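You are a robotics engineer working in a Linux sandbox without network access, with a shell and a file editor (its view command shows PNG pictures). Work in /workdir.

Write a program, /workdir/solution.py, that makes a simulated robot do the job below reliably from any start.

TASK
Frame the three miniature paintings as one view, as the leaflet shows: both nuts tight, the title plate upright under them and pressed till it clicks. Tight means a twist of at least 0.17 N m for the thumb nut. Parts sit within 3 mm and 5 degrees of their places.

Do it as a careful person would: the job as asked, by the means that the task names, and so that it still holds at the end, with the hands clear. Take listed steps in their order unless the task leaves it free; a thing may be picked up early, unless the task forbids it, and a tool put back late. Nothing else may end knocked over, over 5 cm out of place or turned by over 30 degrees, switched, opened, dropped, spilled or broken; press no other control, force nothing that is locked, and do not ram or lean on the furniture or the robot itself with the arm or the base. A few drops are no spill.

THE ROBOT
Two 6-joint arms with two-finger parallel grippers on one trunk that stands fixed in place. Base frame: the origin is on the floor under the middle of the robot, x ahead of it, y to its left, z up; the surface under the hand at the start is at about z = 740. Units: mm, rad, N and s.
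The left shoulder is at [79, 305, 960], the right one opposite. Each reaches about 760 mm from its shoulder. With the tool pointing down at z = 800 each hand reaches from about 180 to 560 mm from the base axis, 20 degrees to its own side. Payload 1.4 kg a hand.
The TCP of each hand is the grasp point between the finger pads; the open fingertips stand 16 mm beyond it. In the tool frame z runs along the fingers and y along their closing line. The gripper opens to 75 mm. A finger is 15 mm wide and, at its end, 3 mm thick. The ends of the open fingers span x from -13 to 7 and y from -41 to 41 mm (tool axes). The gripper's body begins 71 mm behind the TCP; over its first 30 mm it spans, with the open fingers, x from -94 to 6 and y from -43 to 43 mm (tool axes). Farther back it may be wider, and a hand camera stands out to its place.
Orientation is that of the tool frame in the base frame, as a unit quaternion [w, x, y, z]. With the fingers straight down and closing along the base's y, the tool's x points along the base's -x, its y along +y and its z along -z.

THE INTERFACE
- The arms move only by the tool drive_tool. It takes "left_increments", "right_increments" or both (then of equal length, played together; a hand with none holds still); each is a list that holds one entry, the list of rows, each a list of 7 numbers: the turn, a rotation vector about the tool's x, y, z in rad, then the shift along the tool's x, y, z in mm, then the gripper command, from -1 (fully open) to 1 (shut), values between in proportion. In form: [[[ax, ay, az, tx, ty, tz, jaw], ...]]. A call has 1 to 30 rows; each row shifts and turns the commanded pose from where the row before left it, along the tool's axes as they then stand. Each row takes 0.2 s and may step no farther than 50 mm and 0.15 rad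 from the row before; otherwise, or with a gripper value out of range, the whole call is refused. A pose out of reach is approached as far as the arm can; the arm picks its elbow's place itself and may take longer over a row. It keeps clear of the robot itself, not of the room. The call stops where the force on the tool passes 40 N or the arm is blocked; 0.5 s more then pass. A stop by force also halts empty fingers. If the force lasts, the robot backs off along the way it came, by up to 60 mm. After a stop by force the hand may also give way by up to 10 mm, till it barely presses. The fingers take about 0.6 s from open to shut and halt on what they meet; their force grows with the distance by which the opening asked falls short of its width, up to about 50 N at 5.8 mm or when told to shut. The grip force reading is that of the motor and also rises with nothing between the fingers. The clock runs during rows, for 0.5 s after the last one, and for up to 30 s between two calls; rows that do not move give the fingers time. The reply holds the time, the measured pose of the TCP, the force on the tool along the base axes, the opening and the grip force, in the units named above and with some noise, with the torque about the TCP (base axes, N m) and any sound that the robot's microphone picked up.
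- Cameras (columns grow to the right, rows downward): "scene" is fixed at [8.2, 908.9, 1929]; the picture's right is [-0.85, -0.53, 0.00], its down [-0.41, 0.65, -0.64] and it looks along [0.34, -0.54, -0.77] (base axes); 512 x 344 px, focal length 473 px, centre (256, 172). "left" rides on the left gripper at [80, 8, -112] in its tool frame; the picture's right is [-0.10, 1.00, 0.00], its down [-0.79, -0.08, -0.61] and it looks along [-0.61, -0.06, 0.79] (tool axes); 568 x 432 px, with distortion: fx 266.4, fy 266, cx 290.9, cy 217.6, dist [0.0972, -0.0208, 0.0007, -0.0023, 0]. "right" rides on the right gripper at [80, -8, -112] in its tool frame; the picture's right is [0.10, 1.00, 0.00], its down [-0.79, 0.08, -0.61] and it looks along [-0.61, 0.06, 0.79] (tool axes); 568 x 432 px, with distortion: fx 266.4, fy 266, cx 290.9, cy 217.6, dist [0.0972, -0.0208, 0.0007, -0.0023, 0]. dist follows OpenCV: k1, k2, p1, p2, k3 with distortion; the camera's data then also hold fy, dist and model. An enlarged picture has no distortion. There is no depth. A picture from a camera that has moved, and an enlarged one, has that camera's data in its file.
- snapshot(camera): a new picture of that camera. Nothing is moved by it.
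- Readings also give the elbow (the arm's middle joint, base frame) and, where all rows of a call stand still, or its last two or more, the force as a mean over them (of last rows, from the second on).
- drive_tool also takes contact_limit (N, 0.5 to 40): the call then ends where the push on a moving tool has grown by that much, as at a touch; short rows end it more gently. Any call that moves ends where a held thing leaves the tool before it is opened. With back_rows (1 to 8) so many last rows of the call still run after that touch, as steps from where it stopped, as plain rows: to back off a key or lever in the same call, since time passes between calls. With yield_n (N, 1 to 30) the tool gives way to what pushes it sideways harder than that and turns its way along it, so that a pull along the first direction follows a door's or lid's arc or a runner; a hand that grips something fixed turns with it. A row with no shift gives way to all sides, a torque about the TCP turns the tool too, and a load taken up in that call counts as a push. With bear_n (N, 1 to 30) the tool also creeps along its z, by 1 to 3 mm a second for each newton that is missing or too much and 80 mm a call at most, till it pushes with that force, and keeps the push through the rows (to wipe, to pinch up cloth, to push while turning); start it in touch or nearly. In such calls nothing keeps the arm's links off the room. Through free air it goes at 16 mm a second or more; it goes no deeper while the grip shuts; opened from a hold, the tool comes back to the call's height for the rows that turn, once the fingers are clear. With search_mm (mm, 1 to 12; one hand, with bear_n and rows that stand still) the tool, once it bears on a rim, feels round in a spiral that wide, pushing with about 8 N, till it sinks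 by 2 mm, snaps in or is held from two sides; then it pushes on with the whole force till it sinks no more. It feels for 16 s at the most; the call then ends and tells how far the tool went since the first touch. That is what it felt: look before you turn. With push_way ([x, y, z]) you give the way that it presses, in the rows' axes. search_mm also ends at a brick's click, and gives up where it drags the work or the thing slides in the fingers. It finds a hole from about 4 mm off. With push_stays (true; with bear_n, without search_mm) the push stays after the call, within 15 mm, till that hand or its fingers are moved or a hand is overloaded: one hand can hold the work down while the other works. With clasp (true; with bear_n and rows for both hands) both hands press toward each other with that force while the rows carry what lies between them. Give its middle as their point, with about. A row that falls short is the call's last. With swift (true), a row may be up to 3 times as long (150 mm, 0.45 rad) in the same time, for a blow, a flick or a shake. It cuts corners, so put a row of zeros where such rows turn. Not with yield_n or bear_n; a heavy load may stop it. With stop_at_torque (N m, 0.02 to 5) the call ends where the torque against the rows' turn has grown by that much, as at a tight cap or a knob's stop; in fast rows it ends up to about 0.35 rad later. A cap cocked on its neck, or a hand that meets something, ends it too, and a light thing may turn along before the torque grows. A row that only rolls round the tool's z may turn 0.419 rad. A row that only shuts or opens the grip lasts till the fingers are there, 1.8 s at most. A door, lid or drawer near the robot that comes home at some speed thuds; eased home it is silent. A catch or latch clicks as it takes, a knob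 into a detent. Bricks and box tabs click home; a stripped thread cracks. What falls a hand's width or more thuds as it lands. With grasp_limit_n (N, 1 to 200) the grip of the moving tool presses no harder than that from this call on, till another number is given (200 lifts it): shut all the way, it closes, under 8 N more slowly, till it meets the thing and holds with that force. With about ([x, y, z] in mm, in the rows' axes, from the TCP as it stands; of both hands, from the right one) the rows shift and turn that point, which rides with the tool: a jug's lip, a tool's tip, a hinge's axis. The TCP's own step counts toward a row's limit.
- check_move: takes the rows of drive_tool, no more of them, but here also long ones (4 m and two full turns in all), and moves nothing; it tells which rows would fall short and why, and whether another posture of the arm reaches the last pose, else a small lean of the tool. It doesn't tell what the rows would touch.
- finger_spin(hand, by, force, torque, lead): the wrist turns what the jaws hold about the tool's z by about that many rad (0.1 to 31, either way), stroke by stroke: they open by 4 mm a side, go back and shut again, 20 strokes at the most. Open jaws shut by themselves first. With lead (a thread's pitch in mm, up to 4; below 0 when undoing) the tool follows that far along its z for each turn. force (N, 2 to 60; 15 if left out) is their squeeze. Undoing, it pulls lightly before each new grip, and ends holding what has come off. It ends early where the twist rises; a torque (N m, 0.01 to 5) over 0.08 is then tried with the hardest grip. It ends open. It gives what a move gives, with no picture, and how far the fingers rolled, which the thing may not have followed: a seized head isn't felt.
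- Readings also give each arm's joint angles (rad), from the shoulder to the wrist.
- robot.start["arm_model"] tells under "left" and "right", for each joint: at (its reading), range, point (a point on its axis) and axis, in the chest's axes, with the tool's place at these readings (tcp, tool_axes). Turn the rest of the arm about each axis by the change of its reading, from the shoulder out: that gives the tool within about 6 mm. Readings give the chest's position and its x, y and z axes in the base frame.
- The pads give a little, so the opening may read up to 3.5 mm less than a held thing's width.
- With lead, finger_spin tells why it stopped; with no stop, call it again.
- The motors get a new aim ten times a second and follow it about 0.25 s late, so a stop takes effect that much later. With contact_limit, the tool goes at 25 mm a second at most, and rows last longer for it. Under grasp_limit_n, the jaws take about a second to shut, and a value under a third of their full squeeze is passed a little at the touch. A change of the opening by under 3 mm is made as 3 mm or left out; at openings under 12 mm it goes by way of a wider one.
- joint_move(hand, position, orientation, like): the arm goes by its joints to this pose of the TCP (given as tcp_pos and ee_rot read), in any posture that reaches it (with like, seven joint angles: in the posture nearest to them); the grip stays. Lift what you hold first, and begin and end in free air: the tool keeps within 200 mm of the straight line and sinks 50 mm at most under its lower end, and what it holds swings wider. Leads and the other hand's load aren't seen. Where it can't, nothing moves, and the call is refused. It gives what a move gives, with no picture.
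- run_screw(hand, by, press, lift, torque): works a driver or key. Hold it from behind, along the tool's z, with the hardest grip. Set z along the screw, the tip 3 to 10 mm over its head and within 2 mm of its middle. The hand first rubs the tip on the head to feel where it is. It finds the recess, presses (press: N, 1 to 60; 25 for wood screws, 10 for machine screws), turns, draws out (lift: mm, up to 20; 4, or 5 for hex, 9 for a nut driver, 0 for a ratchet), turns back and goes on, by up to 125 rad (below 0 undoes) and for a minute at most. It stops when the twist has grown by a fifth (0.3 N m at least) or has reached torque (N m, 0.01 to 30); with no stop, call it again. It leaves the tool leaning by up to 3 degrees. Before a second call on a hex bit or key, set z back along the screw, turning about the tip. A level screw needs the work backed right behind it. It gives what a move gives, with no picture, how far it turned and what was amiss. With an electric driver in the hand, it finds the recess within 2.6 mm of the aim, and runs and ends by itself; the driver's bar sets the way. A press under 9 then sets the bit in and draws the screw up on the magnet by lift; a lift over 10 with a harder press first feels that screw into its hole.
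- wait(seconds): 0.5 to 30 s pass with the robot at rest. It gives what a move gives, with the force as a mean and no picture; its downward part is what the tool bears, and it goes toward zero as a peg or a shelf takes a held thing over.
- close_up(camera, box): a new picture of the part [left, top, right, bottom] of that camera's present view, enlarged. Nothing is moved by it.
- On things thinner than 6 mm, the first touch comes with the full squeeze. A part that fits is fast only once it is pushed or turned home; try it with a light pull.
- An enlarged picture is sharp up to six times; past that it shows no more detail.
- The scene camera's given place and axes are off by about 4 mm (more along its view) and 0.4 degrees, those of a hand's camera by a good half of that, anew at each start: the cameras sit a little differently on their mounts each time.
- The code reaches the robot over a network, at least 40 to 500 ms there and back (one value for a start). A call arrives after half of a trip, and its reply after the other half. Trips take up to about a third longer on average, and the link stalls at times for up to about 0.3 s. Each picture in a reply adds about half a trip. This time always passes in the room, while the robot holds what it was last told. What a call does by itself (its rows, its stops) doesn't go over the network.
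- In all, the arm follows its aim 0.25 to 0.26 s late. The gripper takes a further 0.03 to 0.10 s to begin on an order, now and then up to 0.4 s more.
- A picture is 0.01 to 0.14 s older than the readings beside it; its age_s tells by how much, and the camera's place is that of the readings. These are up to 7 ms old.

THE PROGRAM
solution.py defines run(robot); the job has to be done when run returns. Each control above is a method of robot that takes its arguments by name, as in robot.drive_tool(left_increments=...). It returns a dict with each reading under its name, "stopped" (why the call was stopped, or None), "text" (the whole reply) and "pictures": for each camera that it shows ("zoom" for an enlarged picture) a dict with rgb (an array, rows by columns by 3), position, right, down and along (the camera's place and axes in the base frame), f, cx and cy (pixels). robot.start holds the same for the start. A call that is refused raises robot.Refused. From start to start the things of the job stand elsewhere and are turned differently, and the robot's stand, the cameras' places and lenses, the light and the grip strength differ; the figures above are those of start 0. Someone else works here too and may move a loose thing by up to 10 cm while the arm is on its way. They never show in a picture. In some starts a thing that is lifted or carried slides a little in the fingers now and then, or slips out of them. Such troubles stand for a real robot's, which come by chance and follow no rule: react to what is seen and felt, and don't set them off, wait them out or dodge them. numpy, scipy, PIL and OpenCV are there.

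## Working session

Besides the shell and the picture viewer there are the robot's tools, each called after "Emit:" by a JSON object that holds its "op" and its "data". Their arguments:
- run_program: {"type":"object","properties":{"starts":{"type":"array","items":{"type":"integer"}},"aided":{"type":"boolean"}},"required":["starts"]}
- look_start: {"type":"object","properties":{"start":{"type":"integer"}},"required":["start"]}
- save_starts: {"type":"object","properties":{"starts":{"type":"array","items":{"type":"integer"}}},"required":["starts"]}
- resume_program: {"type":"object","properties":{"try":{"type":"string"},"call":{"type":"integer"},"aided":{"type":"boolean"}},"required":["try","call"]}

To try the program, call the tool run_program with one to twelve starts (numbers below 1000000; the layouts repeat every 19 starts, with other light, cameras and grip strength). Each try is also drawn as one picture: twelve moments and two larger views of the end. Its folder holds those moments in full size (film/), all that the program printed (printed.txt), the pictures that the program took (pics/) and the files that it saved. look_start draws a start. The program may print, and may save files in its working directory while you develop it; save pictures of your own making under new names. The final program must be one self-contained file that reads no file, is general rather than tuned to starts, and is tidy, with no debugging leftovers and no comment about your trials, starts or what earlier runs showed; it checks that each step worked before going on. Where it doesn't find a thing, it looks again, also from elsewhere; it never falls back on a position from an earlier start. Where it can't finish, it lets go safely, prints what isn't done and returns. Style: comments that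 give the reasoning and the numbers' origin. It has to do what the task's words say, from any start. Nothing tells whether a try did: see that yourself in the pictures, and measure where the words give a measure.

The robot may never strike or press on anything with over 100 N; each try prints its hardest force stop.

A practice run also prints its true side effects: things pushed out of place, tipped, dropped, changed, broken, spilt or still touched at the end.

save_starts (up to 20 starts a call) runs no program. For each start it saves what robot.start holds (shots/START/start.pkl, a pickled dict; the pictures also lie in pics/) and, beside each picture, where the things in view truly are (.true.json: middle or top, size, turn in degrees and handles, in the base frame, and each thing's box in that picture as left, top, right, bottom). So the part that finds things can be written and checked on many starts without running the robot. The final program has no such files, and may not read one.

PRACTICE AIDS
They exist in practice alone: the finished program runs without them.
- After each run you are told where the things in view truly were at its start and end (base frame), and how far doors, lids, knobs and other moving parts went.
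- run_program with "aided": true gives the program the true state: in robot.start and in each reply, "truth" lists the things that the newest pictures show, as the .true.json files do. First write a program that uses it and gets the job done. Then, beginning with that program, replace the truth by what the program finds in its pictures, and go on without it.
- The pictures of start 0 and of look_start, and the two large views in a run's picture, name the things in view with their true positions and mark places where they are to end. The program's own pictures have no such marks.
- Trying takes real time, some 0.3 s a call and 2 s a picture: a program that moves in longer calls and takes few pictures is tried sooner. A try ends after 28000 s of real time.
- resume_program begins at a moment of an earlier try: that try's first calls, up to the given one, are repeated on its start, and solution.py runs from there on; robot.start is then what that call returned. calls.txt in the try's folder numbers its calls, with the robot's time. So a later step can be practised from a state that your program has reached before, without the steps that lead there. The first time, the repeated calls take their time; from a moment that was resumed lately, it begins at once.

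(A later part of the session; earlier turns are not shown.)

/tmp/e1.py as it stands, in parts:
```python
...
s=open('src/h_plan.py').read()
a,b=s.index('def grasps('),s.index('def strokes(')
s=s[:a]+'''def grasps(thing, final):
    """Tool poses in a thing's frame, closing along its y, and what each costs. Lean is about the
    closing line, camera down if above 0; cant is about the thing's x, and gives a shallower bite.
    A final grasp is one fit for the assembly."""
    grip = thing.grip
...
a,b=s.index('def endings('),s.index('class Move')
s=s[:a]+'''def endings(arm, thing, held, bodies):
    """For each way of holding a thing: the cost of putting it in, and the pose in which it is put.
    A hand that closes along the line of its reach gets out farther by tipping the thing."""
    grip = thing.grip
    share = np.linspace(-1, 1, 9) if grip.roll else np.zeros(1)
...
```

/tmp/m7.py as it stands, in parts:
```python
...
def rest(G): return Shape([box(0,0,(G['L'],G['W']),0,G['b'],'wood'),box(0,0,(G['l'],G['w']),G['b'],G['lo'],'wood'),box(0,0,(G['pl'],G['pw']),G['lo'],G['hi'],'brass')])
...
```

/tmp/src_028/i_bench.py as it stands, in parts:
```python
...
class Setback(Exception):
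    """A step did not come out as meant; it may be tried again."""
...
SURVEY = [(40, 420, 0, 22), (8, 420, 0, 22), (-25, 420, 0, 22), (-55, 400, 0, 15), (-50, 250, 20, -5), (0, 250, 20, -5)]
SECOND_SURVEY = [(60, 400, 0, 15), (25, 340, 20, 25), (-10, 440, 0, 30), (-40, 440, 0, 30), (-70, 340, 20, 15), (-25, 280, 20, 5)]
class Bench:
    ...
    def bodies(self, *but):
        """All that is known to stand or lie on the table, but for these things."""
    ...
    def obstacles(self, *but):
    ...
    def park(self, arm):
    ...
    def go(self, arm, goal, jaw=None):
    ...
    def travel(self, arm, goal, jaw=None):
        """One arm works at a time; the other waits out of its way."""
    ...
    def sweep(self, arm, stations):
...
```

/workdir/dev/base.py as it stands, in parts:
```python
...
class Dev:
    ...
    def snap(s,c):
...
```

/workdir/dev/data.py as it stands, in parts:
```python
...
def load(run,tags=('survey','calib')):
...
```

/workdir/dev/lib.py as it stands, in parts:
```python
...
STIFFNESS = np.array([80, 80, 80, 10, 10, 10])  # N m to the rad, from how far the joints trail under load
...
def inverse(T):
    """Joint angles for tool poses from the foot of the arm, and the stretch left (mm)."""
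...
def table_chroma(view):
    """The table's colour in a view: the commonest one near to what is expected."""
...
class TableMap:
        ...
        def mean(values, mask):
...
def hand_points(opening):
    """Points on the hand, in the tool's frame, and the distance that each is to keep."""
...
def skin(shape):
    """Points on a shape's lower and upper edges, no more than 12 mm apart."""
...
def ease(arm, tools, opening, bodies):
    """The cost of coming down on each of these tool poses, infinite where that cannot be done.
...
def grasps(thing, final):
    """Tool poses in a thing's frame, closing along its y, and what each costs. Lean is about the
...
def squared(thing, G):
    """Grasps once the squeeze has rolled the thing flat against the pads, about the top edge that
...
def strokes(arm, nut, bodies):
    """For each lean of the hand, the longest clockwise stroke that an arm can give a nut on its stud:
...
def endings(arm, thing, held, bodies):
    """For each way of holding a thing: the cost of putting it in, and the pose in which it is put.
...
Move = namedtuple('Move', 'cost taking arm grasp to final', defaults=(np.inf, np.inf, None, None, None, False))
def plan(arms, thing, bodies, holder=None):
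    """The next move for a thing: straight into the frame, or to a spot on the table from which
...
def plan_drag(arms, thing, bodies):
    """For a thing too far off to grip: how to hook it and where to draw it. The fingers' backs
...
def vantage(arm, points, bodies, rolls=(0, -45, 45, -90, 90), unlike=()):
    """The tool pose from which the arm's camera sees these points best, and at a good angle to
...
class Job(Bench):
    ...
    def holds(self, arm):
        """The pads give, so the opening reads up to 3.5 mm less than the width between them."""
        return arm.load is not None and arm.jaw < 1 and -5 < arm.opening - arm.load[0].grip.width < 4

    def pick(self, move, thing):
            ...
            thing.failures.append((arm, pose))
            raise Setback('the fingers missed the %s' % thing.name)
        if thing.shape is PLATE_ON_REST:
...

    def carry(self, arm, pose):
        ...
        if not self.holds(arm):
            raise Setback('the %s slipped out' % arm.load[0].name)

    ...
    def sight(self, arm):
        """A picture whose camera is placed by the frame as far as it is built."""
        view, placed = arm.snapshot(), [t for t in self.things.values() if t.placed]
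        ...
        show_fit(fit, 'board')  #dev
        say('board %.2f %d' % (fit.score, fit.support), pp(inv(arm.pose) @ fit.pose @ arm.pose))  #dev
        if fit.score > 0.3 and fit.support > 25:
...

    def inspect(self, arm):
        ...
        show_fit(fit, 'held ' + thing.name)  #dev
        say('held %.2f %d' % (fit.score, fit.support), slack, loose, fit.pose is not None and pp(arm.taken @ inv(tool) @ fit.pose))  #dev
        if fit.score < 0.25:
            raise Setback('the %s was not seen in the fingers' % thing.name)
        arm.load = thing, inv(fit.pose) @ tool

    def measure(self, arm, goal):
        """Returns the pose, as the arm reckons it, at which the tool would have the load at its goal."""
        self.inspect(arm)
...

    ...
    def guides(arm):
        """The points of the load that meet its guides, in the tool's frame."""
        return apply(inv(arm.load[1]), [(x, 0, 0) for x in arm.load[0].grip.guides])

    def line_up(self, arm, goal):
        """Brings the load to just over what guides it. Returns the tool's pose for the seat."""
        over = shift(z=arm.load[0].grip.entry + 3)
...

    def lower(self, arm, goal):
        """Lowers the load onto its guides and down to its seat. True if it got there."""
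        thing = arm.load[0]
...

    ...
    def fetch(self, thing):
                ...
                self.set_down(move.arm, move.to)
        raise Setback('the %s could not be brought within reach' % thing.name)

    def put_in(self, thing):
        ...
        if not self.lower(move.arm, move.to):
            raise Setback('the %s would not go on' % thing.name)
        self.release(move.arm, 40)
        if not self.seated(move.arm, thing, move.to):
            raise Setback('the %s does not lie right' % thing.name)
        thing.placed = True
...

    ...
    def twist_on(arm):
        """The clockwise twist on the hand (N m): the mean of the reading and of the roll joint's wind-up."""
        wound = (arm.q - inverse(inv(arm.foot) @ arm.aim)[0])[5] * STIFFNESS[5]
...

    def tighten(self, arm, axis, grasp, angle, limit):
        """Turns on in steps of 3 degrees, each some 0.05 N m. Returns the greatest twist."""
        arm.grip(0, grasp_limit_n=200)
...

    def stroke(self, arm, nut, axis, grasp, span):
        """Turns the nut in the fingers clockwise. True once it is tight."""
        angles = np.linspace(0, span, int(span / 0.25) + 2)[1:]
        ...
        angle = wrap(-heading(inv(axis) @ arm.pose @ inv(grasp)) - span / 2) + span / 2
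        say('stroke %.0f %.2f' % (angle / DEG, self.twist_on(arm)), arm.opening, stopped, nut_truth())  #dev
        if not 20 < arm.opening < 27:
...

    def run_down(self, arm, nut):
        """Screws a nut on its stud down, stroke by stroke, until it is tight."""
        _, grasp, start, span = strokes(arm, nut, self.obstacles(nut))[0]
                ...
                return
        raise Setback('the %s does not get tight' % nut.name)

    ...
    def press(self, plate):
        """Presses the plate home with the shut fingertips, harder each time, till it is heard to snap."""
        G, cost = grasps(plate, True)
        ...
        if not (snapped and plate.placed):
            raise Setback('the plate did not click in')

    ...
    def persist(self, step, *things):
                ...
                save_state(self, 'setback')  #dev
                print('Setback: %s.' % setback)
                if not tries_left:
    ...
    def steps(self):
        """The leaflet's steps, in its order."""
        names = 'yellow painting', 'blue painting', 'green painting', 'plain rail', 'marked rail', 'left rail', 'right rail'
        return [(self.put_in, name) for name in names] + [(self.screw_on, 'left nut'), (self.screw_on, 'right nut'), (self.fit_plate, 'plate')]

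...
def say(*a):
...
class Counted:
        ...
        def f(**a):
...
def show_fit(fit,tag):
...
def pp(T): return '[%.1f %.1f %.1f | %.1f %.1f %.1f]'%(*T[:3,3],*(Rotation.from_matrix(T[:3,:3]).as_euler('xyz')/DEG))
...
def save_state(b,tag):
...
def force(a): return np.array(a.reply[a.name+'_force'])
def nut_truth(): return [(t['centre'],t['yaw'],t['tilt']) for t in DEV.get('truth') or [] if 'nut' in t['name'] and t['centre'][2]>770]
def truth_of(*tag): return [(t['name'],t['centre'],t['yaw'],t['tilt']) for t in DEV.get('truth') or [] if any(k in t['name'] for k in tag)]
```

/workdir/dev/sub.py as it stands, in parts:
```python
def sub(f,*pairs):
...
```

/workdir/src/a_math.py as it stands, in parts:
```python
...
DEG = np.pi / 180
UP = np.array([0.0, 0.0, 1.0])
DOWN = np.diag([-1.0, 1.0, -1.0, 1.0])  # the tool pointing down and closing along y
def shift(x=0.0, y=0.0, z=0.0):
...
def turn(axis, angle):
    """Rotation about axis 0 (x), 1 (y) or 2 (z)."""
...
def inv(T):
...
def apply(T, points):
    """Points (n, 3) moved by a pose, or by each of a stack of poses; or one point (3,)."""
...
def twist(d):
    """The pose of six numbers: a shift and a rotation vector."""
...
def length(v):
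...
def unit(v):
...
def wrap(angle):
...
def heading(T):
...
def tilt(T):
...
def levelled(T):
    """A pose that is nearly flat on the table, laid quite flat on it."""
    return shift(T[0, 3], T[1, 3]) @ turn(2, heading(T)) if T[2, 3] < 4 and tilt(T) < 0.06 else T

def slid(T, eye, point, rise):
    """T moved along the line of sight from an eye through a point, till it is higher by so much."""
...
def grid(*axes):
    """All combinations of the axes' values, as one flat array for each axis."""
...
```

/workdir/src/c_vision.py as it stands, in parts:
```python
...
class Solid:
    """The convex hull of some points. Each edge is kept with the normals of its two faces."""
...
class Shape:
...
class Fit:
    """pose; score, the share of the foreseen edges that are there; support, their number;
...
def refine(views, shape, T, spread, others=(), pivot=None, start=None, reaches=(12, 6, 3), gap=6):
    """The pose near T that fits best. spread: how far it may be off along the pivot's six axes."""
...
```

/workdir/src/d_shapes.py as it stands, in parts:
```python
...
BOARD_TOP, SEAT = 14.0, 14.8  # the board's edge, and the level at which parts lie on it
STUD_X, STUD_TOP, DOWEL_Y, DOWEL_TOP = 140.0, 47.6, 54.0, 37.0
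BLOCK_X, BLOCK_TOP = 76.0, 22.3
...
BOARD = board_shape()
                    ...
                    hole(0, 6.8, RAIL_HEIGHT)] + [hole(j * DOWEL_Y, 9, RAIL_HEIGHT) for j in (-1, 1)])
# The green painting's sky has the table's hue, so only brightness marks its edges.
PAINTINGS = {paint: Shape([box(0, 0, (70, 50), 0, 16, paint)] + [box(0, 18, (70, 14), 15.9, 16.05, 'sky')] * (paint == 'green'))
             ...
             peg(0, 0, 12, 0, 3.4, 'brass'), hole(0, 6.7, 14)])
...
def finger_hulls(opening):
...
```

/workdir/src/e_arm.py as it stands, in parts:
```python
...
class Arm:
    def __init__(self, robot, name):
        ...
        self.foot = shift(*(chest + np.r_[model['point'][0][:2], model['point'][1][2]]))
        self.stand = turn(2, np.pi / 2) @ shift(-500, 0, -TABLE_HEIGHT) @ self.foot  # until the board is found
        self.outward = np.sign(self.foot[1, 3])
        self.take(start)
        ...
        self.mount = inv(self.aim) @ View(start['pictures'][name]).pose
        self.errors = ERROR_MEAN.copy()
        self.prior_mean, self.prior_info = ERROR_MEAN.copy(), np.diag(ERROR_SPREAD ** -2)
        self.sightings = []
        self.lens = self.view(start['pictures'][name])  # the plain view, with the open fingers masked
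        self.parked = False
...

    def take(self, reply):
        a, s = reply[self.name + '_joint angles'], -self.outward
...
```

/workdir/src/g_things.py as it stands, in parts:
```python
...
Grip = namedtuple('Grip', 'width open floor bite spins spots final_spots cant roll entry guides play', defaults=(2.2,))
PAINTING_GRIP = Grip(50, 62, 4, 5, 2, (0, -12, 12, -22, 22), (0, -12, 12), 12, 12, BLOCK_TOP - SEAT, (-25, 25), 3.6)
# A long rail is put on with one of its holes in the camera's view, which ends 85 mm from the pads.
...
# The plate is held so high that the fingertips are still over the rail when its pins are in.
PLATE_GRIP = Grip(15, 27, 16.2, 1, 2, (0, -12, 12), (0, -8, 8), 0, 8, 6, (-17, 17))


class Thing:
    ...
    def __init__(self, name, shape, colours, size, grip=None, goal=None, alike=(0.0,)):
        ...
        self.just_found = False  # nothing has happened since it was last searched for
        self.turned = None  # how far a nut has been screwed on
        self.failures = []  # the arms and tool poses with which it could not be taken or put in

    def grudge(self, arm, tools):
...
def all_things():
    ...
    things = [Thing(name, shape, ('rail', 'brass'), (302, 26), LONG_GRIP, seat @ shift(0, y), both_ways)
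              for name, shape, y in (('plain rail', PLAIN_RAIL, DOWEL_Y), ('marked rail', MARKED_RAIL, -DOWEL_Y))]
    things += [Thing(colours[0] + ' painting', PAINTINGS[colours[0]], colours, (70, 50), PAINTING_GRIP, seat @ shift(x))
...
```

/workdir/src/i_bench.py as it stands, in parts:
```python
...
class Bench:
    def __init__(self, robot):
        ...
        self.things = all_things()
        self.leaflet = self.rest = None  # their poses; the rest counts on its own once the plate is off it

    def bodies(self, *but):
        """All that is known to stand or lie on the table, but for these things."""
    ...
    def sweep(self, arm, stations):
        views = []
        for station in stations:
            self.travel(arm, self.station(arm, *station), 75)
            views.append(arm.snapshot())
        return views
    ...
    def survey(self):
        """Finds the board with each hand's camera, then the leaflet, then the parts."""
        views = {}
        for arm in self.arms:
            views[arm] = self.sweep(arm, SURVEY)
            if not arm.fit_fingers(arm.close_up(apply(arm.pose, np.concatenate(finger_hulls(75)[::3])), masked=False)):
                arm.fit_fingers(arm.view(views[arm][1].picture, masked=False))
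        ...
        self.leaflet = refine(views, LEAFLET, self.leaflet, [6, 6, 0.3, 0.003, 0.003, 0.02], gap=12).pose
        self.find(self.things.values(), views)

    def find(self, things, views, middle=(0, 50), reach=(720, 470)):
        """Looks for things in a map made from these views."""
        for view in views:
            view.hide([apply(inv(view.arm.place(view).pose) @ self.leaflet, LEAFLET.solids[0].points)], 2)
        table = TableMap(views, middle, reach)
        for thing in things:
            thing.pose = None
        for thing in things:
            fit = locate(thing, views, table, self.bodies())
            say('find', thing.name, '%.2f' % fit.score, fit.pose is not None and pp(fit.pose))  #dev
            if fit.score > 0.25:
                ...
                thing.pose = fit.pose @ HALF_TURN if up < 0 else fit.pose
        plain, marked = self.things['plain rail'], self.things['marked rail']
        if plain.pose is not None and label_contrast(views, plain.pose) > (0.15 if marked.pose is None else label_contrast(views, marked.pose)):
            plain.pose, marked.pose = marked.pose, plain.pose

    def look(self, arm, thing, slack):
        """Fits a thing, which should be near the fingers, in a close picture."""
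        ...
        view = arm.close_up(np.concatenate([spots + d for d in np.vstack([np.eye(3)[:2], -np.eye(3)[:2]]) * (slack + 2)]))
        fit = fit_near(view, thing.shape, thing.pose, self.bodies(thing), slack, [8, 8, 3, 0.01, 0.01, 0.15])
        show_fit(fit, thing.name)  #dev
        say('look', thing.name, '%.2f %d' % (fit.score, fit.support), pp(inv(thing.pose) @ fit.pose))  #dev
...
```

```bash
cd /workdir; ./py - <<'E'
from sub import sub
sub('src/a_math.py',("if T[2, 3] < 4 and tilt(T) < 0.06","if abs(T[2, 3]) < 4 and tilt(T) < 0.06"))
sub('src/e_arm.py',
("""        self.stand = turn(2, np.pi / 2) @ shift(-500, 0, -TABLE_HEIGHT) @ self.foot  # until the board is found
""",""),
("""        self.errors = ERROR_MEAN.copy()
        self.prior_mean, self.prior_info = ERROR_MEAN.copy(), np.diag(ERROR_SPREAD ** -2)
        self.sightings = []
        self.lens""","""        self.forget()
        self.lens"""),
("""    def take(self, reply):""","""    def forget(self):
        self.stand = turn(2, np.pi / 2) @ shift(-500, 0, -TABLE_HEIGHT) @ self.foot  # until the board is found
        self.errors = ERROR_MEAN.copy()
        self.prior_mean, self.prior_info = ERROR_MEAN.copy(), np.diag(ERROR_SPREAD ** -2)
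        self.sightings = []

    def take(self, reply):"""))
sub('src/g_things.py',
("""        self.turned = None  # how far a nut has been screwed on
""","""        self.turned = None  # how far a nut has been screwed on
        self.misses = 0  # how many times in a row the fingers have shut without it
"""),
("PAINTING_GRIP = Grip(50, 62, 4, 5, 2, (0, -12, 12, -22, 22), (0, -12, 12), 12, 12, BLOCK_TOP - SEAT, (-25, 25), 3.6)",
 "PAINTING_GRIP = Grip(50, 62, 4, 5, 2, (0, -12, 12, -22, 22), (0, -12, 12), 12, 12, BLOCK_TOP - SEAT, (-25, 25), 3.0)"),
("""PLATE_GRIP = Grip(15, 27, 16.2, 1, 2, (0, -12, 12), (0, -8, 8), 0, 8, 6, (-17, 17))
""","""PLATE_GRIP = Grip(15, 27, 16.2, 1, 2, (0, -12, 12), (0, -8, 8), 0, 8, 6, (-17, 17))
SMALL = NUT_GRIP, PLATE_GRIP
"""))

sub('src/i_bench.py',
("""        self.leaflet = self.rest = None  # their poses; the rest counts on its own once the plate is off it
""","""        self.leaflet = self.rest = None  # their poses; the rest counts on its own once the plate is off it
        self.setbacks = 0
"""),
("""        views = []
        for station in stations:
            self.travel(arm, self.station(arm, *station), 75)
""","""        \"\"\"Pictures from these stations. After each setback they lie a little elsewhere, and so does the glare.\"\"\"
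        views = []
        for bearing, *rest in stations:
            self.travel(arm, self.station(arm, bearing + 8 * np.sin(GOLDEN_ANGLE * self.setbacks), *rest), 75)
"""),
("""        views = {}
        for arm in self.arms:
            views[arm] = self.sweep(arm, SURVEY)
""","""        views, self.things, self.leaflet = {}, all_things(), None
        for arm in self.arms:
            arm.forget()
        for arm in self.arms:
            views[arm] = self.sweep(arm, SURVEY)
            arm.table_green = np.median([table_chroma(view)[0] for view in views[arm]])
"""),
("""        self.find(self.things.values(), views)

    def find(self, things, views, middle=(0, 50), reach=(720, 470)):
        \"\"\"Looks for things in a map made from these views.\"\"\"
""","""        things = list(self.things.values())
        if self.find(things, views) < 0.35:
            self.find(things, views + [view for arm in self.arms for view in self.sweep(arm, SECOND_SURVEY)])
        for kind in 'rail', 'nut':  # of two like parts, the one lying more to the left goes to the left
            left, right = self.things['left ' + kind], self.things['right ' + kind]
            if left.pose is not None and right.pose is not None and left.pose[0, 3] > right.pose[0, 3]:
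                left.pose, right.pose = right.pose, left.pose

    # ----- finding the parts

    def find(self, things, views, middle=(0, 50), reach=(720, 470)):
        \"\"\"Looks for things in a map made from these views. Returns the lowest of their scores.\"\"\"
"""),
("""        table = TableMap(views, middle, reach)
        for thing in things:
            thing.pose = None
        for thing in things:
            fit = locate(thing, views, table, self.bodies())
""","""        table, scores = TableMap(views, middle, reach), []
        for thing in things:
            thing.pose = None
        for thing in things:
            fit = locate(thing, views, table, self.bodies())
            scores.append(fit.score)
"""),
("""        plain, marked = self.things['plain rail'], self.things['marked rail']
        if plain.pose is not None and label_contrast(views, plain.pose) > (0.15 if marked.pose is None else label_contrast(views, marked.pose)):
            plain.pose, marked.pose = marked.pose, plain.pose

""","""        self.sort_long_rails(things, views)
        return min(scores)

    def sort_long_rails(self, sought, views):
        \"\"\"The long rails differ by the label alone, so one may have been taken for the other.\"\"\"
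        rails = plain, marked = self.things['plain rail'], self.things['marked rail']
        fresh = [rail in sought and rail.pose is not None for rail in rails]
        contrast = [label_contrast(views, rail.pose) if new else np.nan for rail, new in zip(rails, fresh)]
        say('labels', np.array(contrast))  #dev
        if np.isfinite(contrast).all():
            if contrast[0] > contrast[1]:
                plain.pose, marked.pose = marked.pose, plain.pose
        elif not plain.placed and (contrast[0] > 0.2 or contrast[1] < 0.1):
            plain.pose, marked.pose = marked.pose if fresh[1] else None, plain.pose if fresh[0] else None

    def seek(self, thing, around):
        \"\"\"Looks for a thing that is not where it was thought: near a place first, then all over.\"\"\"
        thing.pose, thing.last_seen, thing.just_found = None, around, True
        arms = sorted(self.arms, key=lambda arm: length(arm.base[:2, 3] - around[:2]))
        points = np.stack(grid(*[c + np.arange(-120, 121, 40) for c in around[:2]], [10]), -1)
        views = []
        for rolls in (0, -45, 45), (-90, -45), (45, 90):
            pose = vantage(arms[0], points, self.obstacles(), rolls, views[-1:])
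            if pose is not None:
                self.travel(arms[0], pose, 75)
                views.append(arms[0].snapshot())
                if self.find([thing], views, around[:2], (330, 330)) > 0.45 - 0.07 * len(views) and thing.pose is not None:
                    return
        for stations, arm in itertools.product((SURVEY, SECOND_SURVEY), arms):
            views += self.sweep(arm, stations)
            self.find([thing], views)
            if thing.pose is not None:
                return
        raise Setback('the %s was not found' % thing.name)

"""),
("""        fit = fit_near(view, thing.shape, thing.pose, self.bodies(thing), slack, [8, 8, 3, 0.01, 0.01, 0.15])
""","""        askew = 0.01 if tilt(thing.pose) < 1e-3 else 0.06
        fit = fit_near(view, thing.shape, thing.pose, self.bodies(thing), slack, [8, 8, 3, askew, askew, 0.15])
        if fit.outlines:
            # One picture tells little of distance: bright rims blur, which puts things 0.8 mm too low on
            # average and 3 mm in harsh light. So most of a small difference in height is not believed.
            middle = fit.outlines[0].points.mean(0)
            off = apply(fit.pose, middle)[2] - apply(thing.pose, middle)[2] + 0.8
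            fit.pose = slid(fit.pose, view.pose[:3, 3], apply(fit.pose, middle), 0.8 - np.clip(0.7 * off, -2.5, 2.5))
"""))
sub('src/a_math.py',("UP = np.array","GOLDEN_ANGLE = 137.5 * DEG  # its multiples never bunch up\nUP = np.array"))
E
cat > src/j_job.py <<'E'
# ---------------------------------------------------------------------------------------------
# The job.

CARRY = STUD_TOP + 14  # the height of a load's underside on its way: over the studs, and no more
IN_HAND = np.array([3, 3, 0.8, 0.02, 0.03, 0.12])  # how far a load may be off in the pads' plane, across it, and in turn
# The twist to be read on a tight nut: 0.17 N m is asked, friction reads as 0.1, and the reading scatters by 0.06.
TIGHT = 0.4


class Job(Bench):

    # ----- moving a thing over the table

    def approach(self, arm, thing, grasp, opening):
        """Hovers over a thing and takes its pose anew. False if it does not lie as was thought."""
        lowest = apply(thing.pose @ grasp, hand_points(opening)[0])[:, 2].min()
        height = apply(thing.pose, thing.shape.corners)[:, 2].max() + 22 - lowest
        thing.failures.append((arm, thing.pose @ grasp))  # until the hand has got there
        self.travel(arm, arm.within_reach(shift(z=height) @ thing.pose @ grasp), opening)
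        fit, view = self.look(arm, thing, 9)
        fresh, thing.just_found = thing.just_found, False
        if fit.score > 0.2 or not fresh:  # else this is a poor place to look from
            thing.failures.pop()
        # Not all of a long rail is in view, so one that has been moved at all may have been moved far.
        moved = thing.grip is LONG_GRIP and length(((fit.pose - thing.pose) @ grasp @ PAD)[:2, 3]) > 5
        if fit.score <= (0.2 if fresh else 0.3) or (moved and not fresh):
            self.seek(thing, thing.pose[:3, 3])
            return False
        inverted = uprightness([view], thing, fit.pose) < -0.1
        thing.pose = fit.pose @ HALF_TURN if inverted else fit.pose
        return not inverted

    def drag(self, thing, move):
        arm, way = move.arm, (move.to - thing.pose)[:3, 3]
        say('DRAG', thing.name, arm.name, '%.1f' % move.cost, way)  #dev
        if not self.approach(arm, thing, move.grasp, 0):
            return
        hook = thing.pose @ move.grasp
        arm.arrive(shift(z=14) @ hook, (2, 4), tries=3)
        # The arm gives 6 mm to the newton out there. A shallow hook needs 3 N to hold, a deep one less.
        depth = apply(thing.pose, thing.shape.high)[2] - apply(hook, hand_points(0)[0])[:, 2].min()
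        hook = shift(z=-np.clip(26 - 1.5 * depth, 10, 22)) @ hook
        arm.glide(hook, shift(*(way + 8 * unit(way))) @ hook, speed=8)
        arm.glide(shift(z=70) @ arm.target, speed=25)
        self.seek(thing, thing.pose[:3, 3] + way)

    @staticmethod
    def holds(arm):
        """The pads give, so the opening reads up to 3.5 mm less than the width between them."""
        return arm.load is not None and arm.jaw < 1 and -5 < arm.opening - arm.load[0].grip.width < 4

    def check_hold(self, arm):
        if not self.holds(arm):
            raise Setback('the %s slipped out' % arm.load[0].name)

    def pick(self, thing, move):
        """Takes a thing up. False if it does not lie as was thought."""
        arm = move.arm
        if not self.approach(arm, thing, move.grasp, thing.grip.open):
            return False
        pose = shift(z=-0.7 * min(thing.misses, 3)) @ thing.pose @ move.grasp
        arm.arrive(shift(z=thing.shape.high[2]) @ pose, (1.8, 2), tries=3)
        arm.glide(pose, speed=6)
        aside, up = arm.miss(pose, [PAD[:3, 3]])
        height = 1.0 if thing.grip is PLATE_GRIP else 1.6  # the plate is but 4 mm thick
        if abs(up[0]) > height or aside > 3:
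            arm.arrive(pose, (2.5, height))
        arm.grip(0, grasp_limit_n=200)
        # The fingers centre the thing and square it; along and up, it sits as the hand came to rest.
        off = apply(inv(thing.pose) @ arm.pose @ PAD, (0, 0, 0)) - apply(move.grasp @ PAD, (0, 0, 0))
        slanted = shift(off[0], 0, off[2]) @ move.grasp
        arm.taken = squared(thing, slanted), slanted
        arm.load = thing, arm.taken[0]
        say('gripped', thing.name, arm.opening, off)  #dev
        if not self.holds(arm):
            arm.load = None
            thing.misses += 1
            thing.failures.append((arm, pose))
            raise Setback('the fingers missed the %s' % thing.name)
        thing.misses = 0
        if thing.shape is PLATE_ON_REST:
            thing.shape, self.rest = PLATE, thing.pose
        arm.glide(shift(z=25) @ pose, arm.within_reach(shift(z=max(CARRY - thing.pose[2, 3], 30)) @ pose), speed=20)
        self.check_hold(arm)
        self.inspect(arm)
        return True

    def carry(self, arm, pose):
        self.travel(arm, arm.within_reach(pose @ arm.load[1]))
        self.check_hold(arm)

    def release(self, arm, rise):
        thing, grasp = arm.load
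        thing.pose, arm.load = arm.pose @ inv(grasp), None
        arm.grip(thing.grip.open)
        arm.glide(shift(z=20) @ arm.pose, arm.within_reach(shift(z=rise) @ arm.pose), speed=15)

    def set_down(self, arm, spot):
        thing, grasp = arm.load
        pose = shift(z=-thing.shape.low[2]) @ spot
        self.carry(arm, shift(z=45) @ pose)
        arm.arrive(shift(z=10) @ pose @ grasp, (3, 3), tries=2)
        arm.glide(shift(z=-4) @ pose @ grasp, speed=5)
        arm.relax()
        self.check_hold(arm)
        self.release(arm, 45)
        thing.pose = shift(*thing.pose[:2, 3], pose[2, 3]) @ turn(2, heading(thing.pose))

    def set_aside(self, arm):
        """Lays the load on the table, where it can be taken anew."""
        thing, grasp = arm.load
        thing.pose = arm.pose @ inv(grasp)
        move = plan(self.arms, thing, self.obstacles(thing), arm)
        if move.arm is None:
            raise Setback('no room to lay the %s down' % thing.name)
        self.set_down(arm, move.to)

    def bring(self, arm, goal):
        """Carries the load over its place. Returns the pose in which to put it in, as it lies in the fingers."""
        thing, grasp = arm.load
        if thing.shape is not NUT:
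            cost, goals = endings(arm, thing, grasp[None], self.obstacles(thing))
            goal = goals[0] if np.isfinite(cost[0]) else goal
        if arm.room(goal @ grasp) < 0 and thing.grip is not PLATE_GRIP:
            raise Setback('the %s lies badly in the fingers' % thing.name)
        self.carry(arm, shift(z=max(thing.grip.entry + 14, CARRY - 12 - goal[2, 3])) @ goal)
        return goal

    def fetch(self, thing):
        """Gets a thing into a hand that can put it in, over its place. Returns the arm and the pose to put it in."""
        for arm in filter(self.holds, self.arms):  # left from a setback
            if thing.grip is PLATE_GRIP:  # it would topple if it were set down
                return arm, self.bring(arm, thing.goal)
            self.set_aside(arm)
        for _ in range(10):
            if thing.pose is None:
                self.seek(thing, thing.last_seen)
            thing.pose, bodies = levelled(thing.pose), self.obstacles(thing)
            move = plan(self.arms, thing, bodies)
            say('PLAN', thing.name, move.arm and (move.arm.name, move.final, '%.1f' % move.cost, pp(move.grasp), pp(move.to)))  #dev
            # Drawing the plate near would take its rest along, so that is the last resort.
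            awkward = move.taking > (1e9 if thing.grip is PLATE_GRIP else 3.5) and thing.pose[2, 3] < 4
            pull = plan_drag(self.arms, thing, bodies) if awkward else Move()
            if pull.cost < move.taking:
                self.drag(thing, pull)
            elif move.arm is None:
                around, thing.pose = thing.pose[:3, 3], None
                thing.last_seen = around
                raise Setback('the %s cannot be gripped where it lies' % thing.name)
            elif self.pick(thing, move):
                if move.final:
                    return move.arm, self.bring(move.arm, move.to)
                self.set_down(move.arm, move.to)
        raise Setback('the %s could not be brought within reach' % thing.name)

    # ----- seeing where the load is

    def sight(self, arm):
        """A picture whose camera is placed by the frame as far as it is built."""
        view, placed = arm.snapshot(), [t for t in self.things.values() if t.placed]
        if arm.load:
            arm.load[0].pose = arm.pose @ inv(arm.load[1])
        frame = Shape(BOARD.solids + [Solid(apply(t.pose, s.points), s.paint) for t in placed for s in t.shape.solids])
        fits = [refine([view], frame, HERE, [2.5] * 3 + [0.01] * 3, self.bodies(*placed)[1:], arm.pose, reaches=reaches, gap=5)
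                for reaches in ((9, 6, 4, 3), (4, 3))]
        # The arm's model is good to a few mm, so a fit that is far from it has taken one edge for another.
        moved = [length(((fit.pose - HERE) @ arm.pose)[:3, 3]) for fit in fits]
        fit, moved = max(zip(fits, moved), key=lambda v: v[0].support * np.exp(-(v[1] / 12) ** 2))
        show_fit(fit, 'board')  #dev
        say('board %.2f %d' % (fit.score, fit.support), pp(inv(arm.pose) @ fit.pose @ arm.pose), [int(f.support) for f in fits])  #dev
        if fit.score > 0.3 and fit.support > 25 and moved < 7:
            arm.learn(view, fit, arm.pose)
            view.pose = inv(fit.pose) @ view.pose
        view.tool = view.pose @ inv(arm.camera_in_tool())
        return view

    def inspect(self, arm):
        """Sees how the load lies in the fingers: as it was taken, or else as it has slid since."""
        thing, grasp = arm.load
        spots = apply(inv(grasp), skin(thing.shape))
        spots = spots[length(spots) < 100]
        view = arm.close_up(apply(arm.pose, np.vstack([spots + 6, spots - 6])))
        tool, others, small = arm.pose, self.bodies(thing), thing.grip in SMALL
        pivot = tool @ PAD @ turn(0, np.pi / 2)
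        # A small part shows too little to tell its tilt, but the pads have squared it.
        guesses = [(arm.taken[0], 4, IN_HAND * ([1, 1, 0.5, 0.3, 0.3, 0.3] if small else 1))]
        canted = abs(arm.taken[0] - arm.taken[1])[:3, :3].max() > 0.05
        guesses += [(arm.taken[1], 4, 3 * IN_HAND)] * int(canted) + [(grasp, 4, 3 * IN_HAND), (grasp, 14, 3 * IN_HAND)]
        fit, chosen = Fit(None), 0
        for k, (guess, slack, spread) in enumerate(guesses):
            other = fit_near(view, thing.shape, tool @ inv(guess), others, slack, spread, pivot)
            if other.support > (1.25 if small else 1.1) * fit.support:
                fit, chosen = other, k
            if fit.score > 0.7 and k >= canted:
                break
        show_fit(fit, 'held ' + thing.name)  #dev
        say('held %.2f %d' % (fit.score, fit.support), chosen, fit.pose is not None and pp(arm.taken[0] @ inv(tool) @ fit.pose))  #dev
        if fit.score < 0.2:
            raise Setback('the %s was not seen in the fingers' % thing.name)
        if thing.grip is PLATE_GRIP and chosen == 0:  # its distance from the camera is better known than seen
            seen, known = (apply(T, 20 * UP) for T in (fit.pose, tool @ inv(arm.taken[0])))
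            fit.pose = slid(fit.pose, view.pose[:3, 3], seen, (known - seen)[2])
        arm.load = thing, inv(fit.pose) @ tool

    def measure(self, arm, goal):
        """Returns the pose, as the arm reckons it, at which the tool would have the load at its goal."""
        self.check_hold(arm)
        self.inspect(arm)
        view = self.sight(arm)
        say('to goal', pp(inv(goal) @ view.tool @ inv(arm.load[1])))  #dev
        return arm.pose @ inv(view.tool) @ goal @ arm.load[1]

    def gauge(self, arm, goal):
        """Stands the plate on the rail, beside its holes. Its height is then known, and with that how deep
        it lies in the fingers; the camera looks aslant, so an error in that is one sideways, too."""
        plate = arm.load[0]
        stand = shift(7 * np.sign(arm.base[0, 3]), 0, plate.grip.entry) @ goal
        tool = self.measure(arm, stand)
        arm.arrive(shift(z=6) @ tool, (2, 3), tries=2)
        arm.glide(shift(z=-3) @ tool, speed=3)
        arm.push(shift(z=arm.height(tool)) @ tool, 2)
        self.check_hold(arm)
        self.inspect(arm)
        view = self.sight(arm)
        seen = view.tool @ inv(arm.load[1])
        rise = np.clip((apply(stand, 10 * UP) - apply(seen, 10 * UP))[2], -4, 4)
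        grasp = inv(slid(seen, view.pose[:3, 3], apply(seen, 20 * UP), rise)) @ view.tool
        arm.load, arm.taken = (plate, grasp), (grasp, grasp)
        below = 16 - apply(grasp, np.concatenate(finger_hulls(arm.opening)[:2]))[:, 2].min()
        say('gauge', '%.1f below %.1f' % (rise, below), pp(inv(stand) @ seen), truth_of('title'))  #dev
        arm.relax()
        if below > 3:  # the fingertips would meet the rail before the pins are half in
            self.release(arm, 40)
            raise Setback('the plate lay too deep in the fingers')
        arm.glide(shift(z=10) @ tool, speed=8)

    # ----- putting a thing in its place

    @staticmethod
    def guides(arm):
        """The points of the load that meet its guides, in the tool's frame."""
        return apply(inv(arm.load[1]), [(x, 0, 0) for x in arm.load[0].grip.guides])

    def line_up(self, arm, goal):
        """Brings the load to just over what guides it. Returns the tool's pose for the seat."""
        grip = arm.load[0].grip
        over, near = shift(z=grip.entry + 3), 1.3 if grip is PAINTING_GRIP else 0.9
        for look in range(4):
            seat = self.measure(arm, goal)
            aside, up = arm.miss(over @ seat, self.guides(arm))
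            if look and aside < near + 0.25 * look and abs(up).max() < 3:
                break
            arm.arrive(over @ seat, (near, 1.8), self.guides(arm), 3)
        return seat

    @staticmethod
    def sink(arm, seat):
        """Lets the load down in steps, feeling for the way where it sticks. Returns the height that is left."""
        entry = arm.load[0].grip.entry
        reached = entry + 3
        while reached > 2.5:
            before, level = reached, max(reached - 9, 0)
            arm.glide(shift(z=level) @ seat, speed=3)
            reached = arm.height(seat)
            say('level %.1f' % level, apply(arm.pose, PAD[:3, 3]) - apply(seat, PAD[:3, 3]), force(arm))  #dev
            if reached > level + 2:  # once on its guides it cannot stray, so it is swayed harder
                arm.push(shift(z=reached - 1) @ seat, 2.5, sway=4 if reached > entry - 4 else 8)
                reached = arm.height(seat)
                say('swayed', apply(arm.pose, PAD[:3, 3]) - apply(seat, PAD[:3, 3]), force(arm))  #dev
            if reached > before - 3:
                return reached
        arm.push(seat, 3)
        return arm.height(seat)

    def lower(self, arm, goal):
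        """Lowers the load onto its guides and down to its seat."""
        thing = arm.load[0]
        entry, each = thing.grip.entry, 3 if thing.grip in SMALL else 1
        # A long rail that is held tipped binds on its dowels; it slides home once it is let go.
        enough = entry - 7 if thing.grip is LONG_GRIP and tilt(goal) > 5 * DEG else min(entry / 2, 5)
        stale = True
        for attempt in range(4 * each):
            if stale or attempt % each == 0:
                if thing.grip is PLATE_GRIP:
                    self.gauge(arm, goal)
                seat = aim = self.line_up(arm, goal)
            if attempt:  # the place may have been seen wrong, so further tries are spread round it
                aim = turn(2, GOLDEN_ANGLE * attempt)[:3, 0] * min(0.9 * attempt ** 0.5, 3)
                aim = shift(*aim) @ seat
                arm.arrive(shift(z=entry + 3) @ aim, (1, 1.8), self.guides(arm), 2)
            felt = self.sink(arm, aim)
            arm.relax()
            self.check_hold(arm)
            stale = felt < enough + 2
            say('felt %.1f' % felt, attempt, truth_on_board(thing))  #dev
            if stale:
                seen = self.measure(arm, goal)
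                ends = arm.miss(seen, self.guides(arm))[1]
                say('heights %.1f' % arm.height(seen), ends, truth_on_board(thing))  #dev
                if (felt + arm.height(seen)) / 2 < enough and np.ptp(ends) < 15:
                    return
            arm.glide(shift(z=entry + 6) @ aim, speed=8)
        thing.failures.append((arm, seat))
        raise Setback('the %s would not go on' % thing.name)

    def seated(self, arm, thing, rise=0.0):
        """Looks whether a thing that was let go lies in its place: that must explain the pictures about as well
        as any pose near it. If not, it is given the pose that does, or none."""
        goal, grip, views = shift(z=rise) @ thing.goal, thing.grip, []
        ends = np.array([(x, 0, 0) for x in grip.guides], float)
        for look in range(2):
            thing.pose, thing.last_seen = goal, goal[:3, 3]
            views.append(self.sight(arm))
            others, spin = self.bodies(thing), 1 / max(grip.guides[-1], 30)
            flat = refine(views, thing.shape, goal, [1.5, 1.5, 0.3, 0.003, 0.003, spin], others, reaches=(8, 5, 3))
            loose = [4, 4, 8, 0.1, 0.1, 4 * spin]
            starts = [flat.pose, shift(z=grip.entry) @ goal, fit_near(views[-1], thing.shape, goal, others, 10, loose).pose]
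            starts += [goal @ shift(z=grip.entry / 2) @ turn(1, k * grip.entry * spin / 2) for k in (-1, 1)]
            free = max((refine(views, thing.shape, goal, loose, others, start=s, reaches=(8, 5, 3)) for s in starts),
                       key=lambda f: f.support)
            share, off = flat.support / max(free.support, 1e-9), length(apply(flat.pose, ends) - apply(goal, ends)).max()
            show_fit(flat, 'seated ' + thing.name)  #dev
            say('SEATED', thing.name, '%.2f %d share %.2f off %.1f' % (flat.score, flat.support, share, off), pp(inv(goal) @ flat.pose), pp(inv(goal) @ free.pose), truth_on_board(thing))  #dev
            # One picture cannot tell a thing that is too high from one that is too near, and a long rail fills two.
            if look or (share > 0.9 and flat.score > 0.45 and off < grip.play - 0.6 and grip is not LONG_GRIP):
                break
            points = apply(goal, skin(thing.shape))
            far = length(points - arm.pose[:3, 3])
            pose = vantage(arm, points[far >= np.median(far)] if grip is LONG_GRIP else points, self.obstacles(), unlike=views)
            if pose is None:
                break
            self.travel(arm, pose, 75)
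        if share > 0.8 and flat.score > 0.25 and off < grip.play:
            return True
        thing.pose = shift(z=max(goal[2, 3] - free.pose[2, 3], 0)) @ free.pose if free.score > 0.3 else None
        return False

    def put_in(self, thing):
        arm, goal = self.fetch(thing)
        self.lower(arm, goal)
        self.release(arm, 40)
        if not self.seated(arm, thing):
            raise Setback('the %s does not lie right' % thing.name)
        thing.placed = True

    # ----- the nuts

    @staticmethod
    def twist_on(arm):
        """The clockwise twist on the hand (N m): the mean of the reading and of the roll joint's wind-up."""
        wound = (arm.q - inverse(inv(arm.foot) @ arm.aim)[0])[5] * STIFFNESS[5]
        return (arm.reply[arm.name + '_moment'][2] + wound) / 2

    def tighten(self, arm, axis, grasp, angle, limit):
        """Turns on in steps of 3 degrees, each some 0.05 N m. Returns the greatest twist."""
        arm.grip(0, grasp_limit_n=200)
        twists = [0.0]
        for angle in np.arange(angle + 3 * DEG, limit, 3 * DEG)[:12]:
            arm.steer(axis @ turn(2, -angle) @ grasp)
            twists.append(self.twist_on(arm))
            if twists[-1] > TIGHT or (len(twists) > 4 and twists[-1] < TIGHT / 2):
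                break
        say('tighten', np.array(twists), arm.opening)  #dev
        return max(twists)

    def stroke(self, arm, nut, axis, grasp, span):
        """Turns the nut in the fingers clockwise. True once it is tight."""
        angles = np.linspace(0, span, int(span / 0.25) + 2)[1:]
        stopped = arm.steer(axis @ turn(2, -angles) @ grasp, swift=True, stop_at_torque=0.12)
        angle = wrap(-heading(inv(axis) @ arm.pose @ inv(grasp)) - span / 2) + span / 2
        say('stroke %.0f %.2f' % (angle / DEG, self.twist_on(arm)), arm.opening, stopped, nut_truth())  #dev
        if not 20 < arm.opening < 27:
            raise Setback('the fingers came off the %s' % nut.name)
        nut.turned += angle
        return (stopped or self.twist_on(arm) > TIGHT / 2) and self.tighten(arm, axis, grasp, angle, span + 4 * DEG) > TIGHT

    def run_down(self, arm, nut):
        """Screws a nut on its stud down, stroke by stroke, until it is tight."""
        _, grasp, start, span = strokes(arm, nut, self.obstacles(nut))[0]
        over, first = shift(z=22), start @ grasp
        for _ in range(int(2 * np.pi * (THREAD / PITCH + 4) / span) + 3):
            # The hand goes back above the nut: it wanders by 5 mm on the way, and could catch on the rail.
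            arm.grip(nut.grip.open)
            angle = wrap(-heading(inv(start) @ arm.pose @ inv(grasp)) - span / 2) + span / 2
            back = over @ start @ turn(2, -np.linspace(angle, 0, int(abs(angle) / 0.33) + 2)) @ grasp
            arm.steer(np.concatenate([back[:1], back, shift(z=np.array([22, 14, 8, 4, 0])) @ first]), swift=True)
            aside, up = arm.miss(first, [PAD[:3, 3]])
            say('back', apply(arm.pose, PAD[:3, 3]) - apply(first, PAD[:3, 3]))  #dev
            if aside > 2.5 or abs(up[0]) > 2.5:
                arm.arrive(first, (2, 2))
            arm.grip(0, grasp_limit_n=35)
            if self.stroke(arm, nut, shift(z=-2) @ start, grasp, span):
                return
        raise Setback('the %s does not get tight' % nut.name)

    def start_thread(self, nut):
        """Sets a nut on its stud and gives it a first turn before letting go. Returns the arm."""
        arm, goal = self.fetch(nut)
        self.lower(arm, goal)
        span = min(strokes(arm, nut, self.obstacles(nut)), key=lambda way: abs(way[1][2, 2] - arm.taken[0][2, 2]))[3]
        arm.grip(0, grasp_limit_n=35)
        nut.pose, nut.turned, arm.load = nut.goal, 0.0, None
        self.stroke(arm, nut, shift(z=-5) @ goal, inv(goal) @ arm.pose, span)
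        return arm

    def return_to(self, nut):
        """Goes back to a nut that was set on its stud. Returns the arm.
        Lifting one that is on would lift the board, so it is taken anew only if it is seen elsewhere."""
        arm = min(self.arms, key=lambda a: (strokes(a, nut, self.obstacles(nut)) + [[np.inf]])[0][0])
        _, grasp, start, _ = strokes(arm, nut, self.obstacles(nut))[0]
        over = arm.within_reach(shift(z=35) @ start @ grasp)
        self.travel(arm, over, nut.grip.open)
        if not self.seated(arm, nut, max(THREAD - PITCH * nut.turned / (2 * np.pi), 0)):
            if nut.pose is None:
                self.seek(nut, nut.last_seen)
            if length((nut.pose - nut.goal)[:2, 3]) > 8:
                nut.turned = None
                return self.start_thread(nut)
        nut.pose = nut.goal
        self.travel(arm, over, nut.grip.open)
        return arm

    def screw_on(self, nut):
        arm = self.start_thread(nut) if nut.turned is None else self.return_to(nut)
        self.run_down(arm, nut)
        say('turns', nut.turned / 2 / np.pi, nut_truth())  #dev
        arm.relax()
        arm.grip(nut.grip.open)
        arm.glide(shift(z=20) @ arm.pose, arm.within_reach(shift(z=40) @ arm.pose), speed=15)
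        if not self.seated(arm, nut):
            raise Setback('the %s does not lie right' % nut.name)
        nut.placed = True

    # ----- the plate

    def press(self, plate):
        """Presses the plate home with the shut fingertips, harder each time, till it is heard to snap."""
        G, cost = grasps(plate, True)
        tips = np.array([(x, 0, 16) for x in FINGER[0][1:3]])
        ends = apply(G, tips)
        # A leaning hand touches with one corner of its tips; that goes on the plate's middle,
        # which stands 1.3 mm proud until it has snapped.
        share = np.clip(0.5 + (ends[:, 0, 2] - ends[:, 1, 2]) / 3, 0, 1)[:, None]
        points = tips[0] + share * (tips[1] - tips[0])
        tools = plate.goal @ shift(*(21.3 * UP - ends[:, 0] - share * (ends[:, 1] - ends[:, 0])).T) @ G
        costs = np.array([cost + ease(arm, tools, 0, self.obstacles(plate)) + plate.grudge(arm, tools) for arm in self.arms])
        side, k = np.unravel_index(costs.argmin(), costs.shape)
        arm, tool, point = self.arms[side], tools[k], points[k]
        plate.failures.append((arm, tool))  # a second try is made in another way
        self.travel(arm, arm.within_reach(shift(z=25) @ tool), 0)
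        self.sight(arm)
        arm.arrive(shift(z=5) @ tool, (1.2, 2), [point])
        arm.glide(shift(z=-3) @ tool, speed=3)
        heard = False
        for force_n in 5, 10, 14, 18, 22, 26, 30:
            aside, up = arm.miss(tool, [point])
            # If it stands this high under a light push, its pins are not in their holes.
            if aside > 5 or (force_n == 10 and up[0] > 2.5) or arm.push(shift(z=up[0]) @ tool, force_n, point):
                break
            say('press', force_n, apply(arm.pose, point) - apply(tool, point), force(arm), truth_of('title'))  #dev
            if heard:  # that was one more, in case only one pin had gone home
                break
            heard = arm.clicks > plate.clicks
        arm.relax()
        arm.glide(shift(z=20) @ arm.pose, arm.within_reach(shift(z=45) @ arm.pose), speed=15)
        arm.grip(plate.grip.open + 20)
        return arm

    def fit_plate(self, plate):
        if not plate.placed:
            self.put_in(plate)
        arm = self.press(plate)
        clicked = any(a.clicks for a in self.arms)
        plate.placed = self.seated(arm, plate) or clicked
        if not clicked:
            raise Setback('the plate did not click in')

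    # ----- the whole

    def recover(self):
        """Takes the hands up from what they touch. A load that is still held stays in the fingers."""
        for arm in self.arms:
            if not arm.parked:
                arm.relax()
                if arm.load and not self.holds(arm):
                    (thing, grasp), arm.load = arm.load, None
                    thing.pose, thing.last_seen = None, (arm.pose @ inv(grasp))[:3, 3]
                if not arm.load:
                    arm.grip(min(arm.opening + 12, 75))
                arm.glide(arm.within_reach(shift(z=max(CARRY + 25 - arm.pose[2, 3], 5)) @ arm.pose))

    def persist(self, step, *things):
        """Does a step, with new tries after a setback. Returns what stood in its way at last, or None."""
        trouble = None
        for _ in range(7):
            try:
                if trouble:
                    self.recover()
                return step(*things)
            except Exception as setback:  # a refused call, or a fit that breaks down on an odd picture, is one too
                say('SETBACK', setback, '' if isinstance(setback, Setback) else __import__('traceback').format_exc())  #dev
                save_state(self, 'setback')  #dev
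                print('Setback: %s.' % setback)
                trouble = setback
                self.setbacks += 1
        return trouble

    def withdraw(self):
        """Lays down whatever is still held, and takes both hands away."""
        for arm in filter(self.holds, self.arms):
            self.set_aside(arm)
        for arm in self.arms:
            self.park(arm)

    def steps(self):
        """The leaflet's steps, in its order."""
        names = 'yellow painting', 'blue painting', 'green painting', 'plain rail', 'marked rail', 'left rail', 'right rail'
        return [(self.put_in, name) for name in names] + [(self.screw_on, 'left nut'), (self.screw_on, 'right nut'), (self.fit_plate, 'plate')]
E
grep -h "heard" runs/02[5-9]*/log.txt runs/030*/log.txt | sed 's/.*TEXT//' | sort | uniq -c | sort -rn | head -20
```

```text
      4  ['heard: snap']
```

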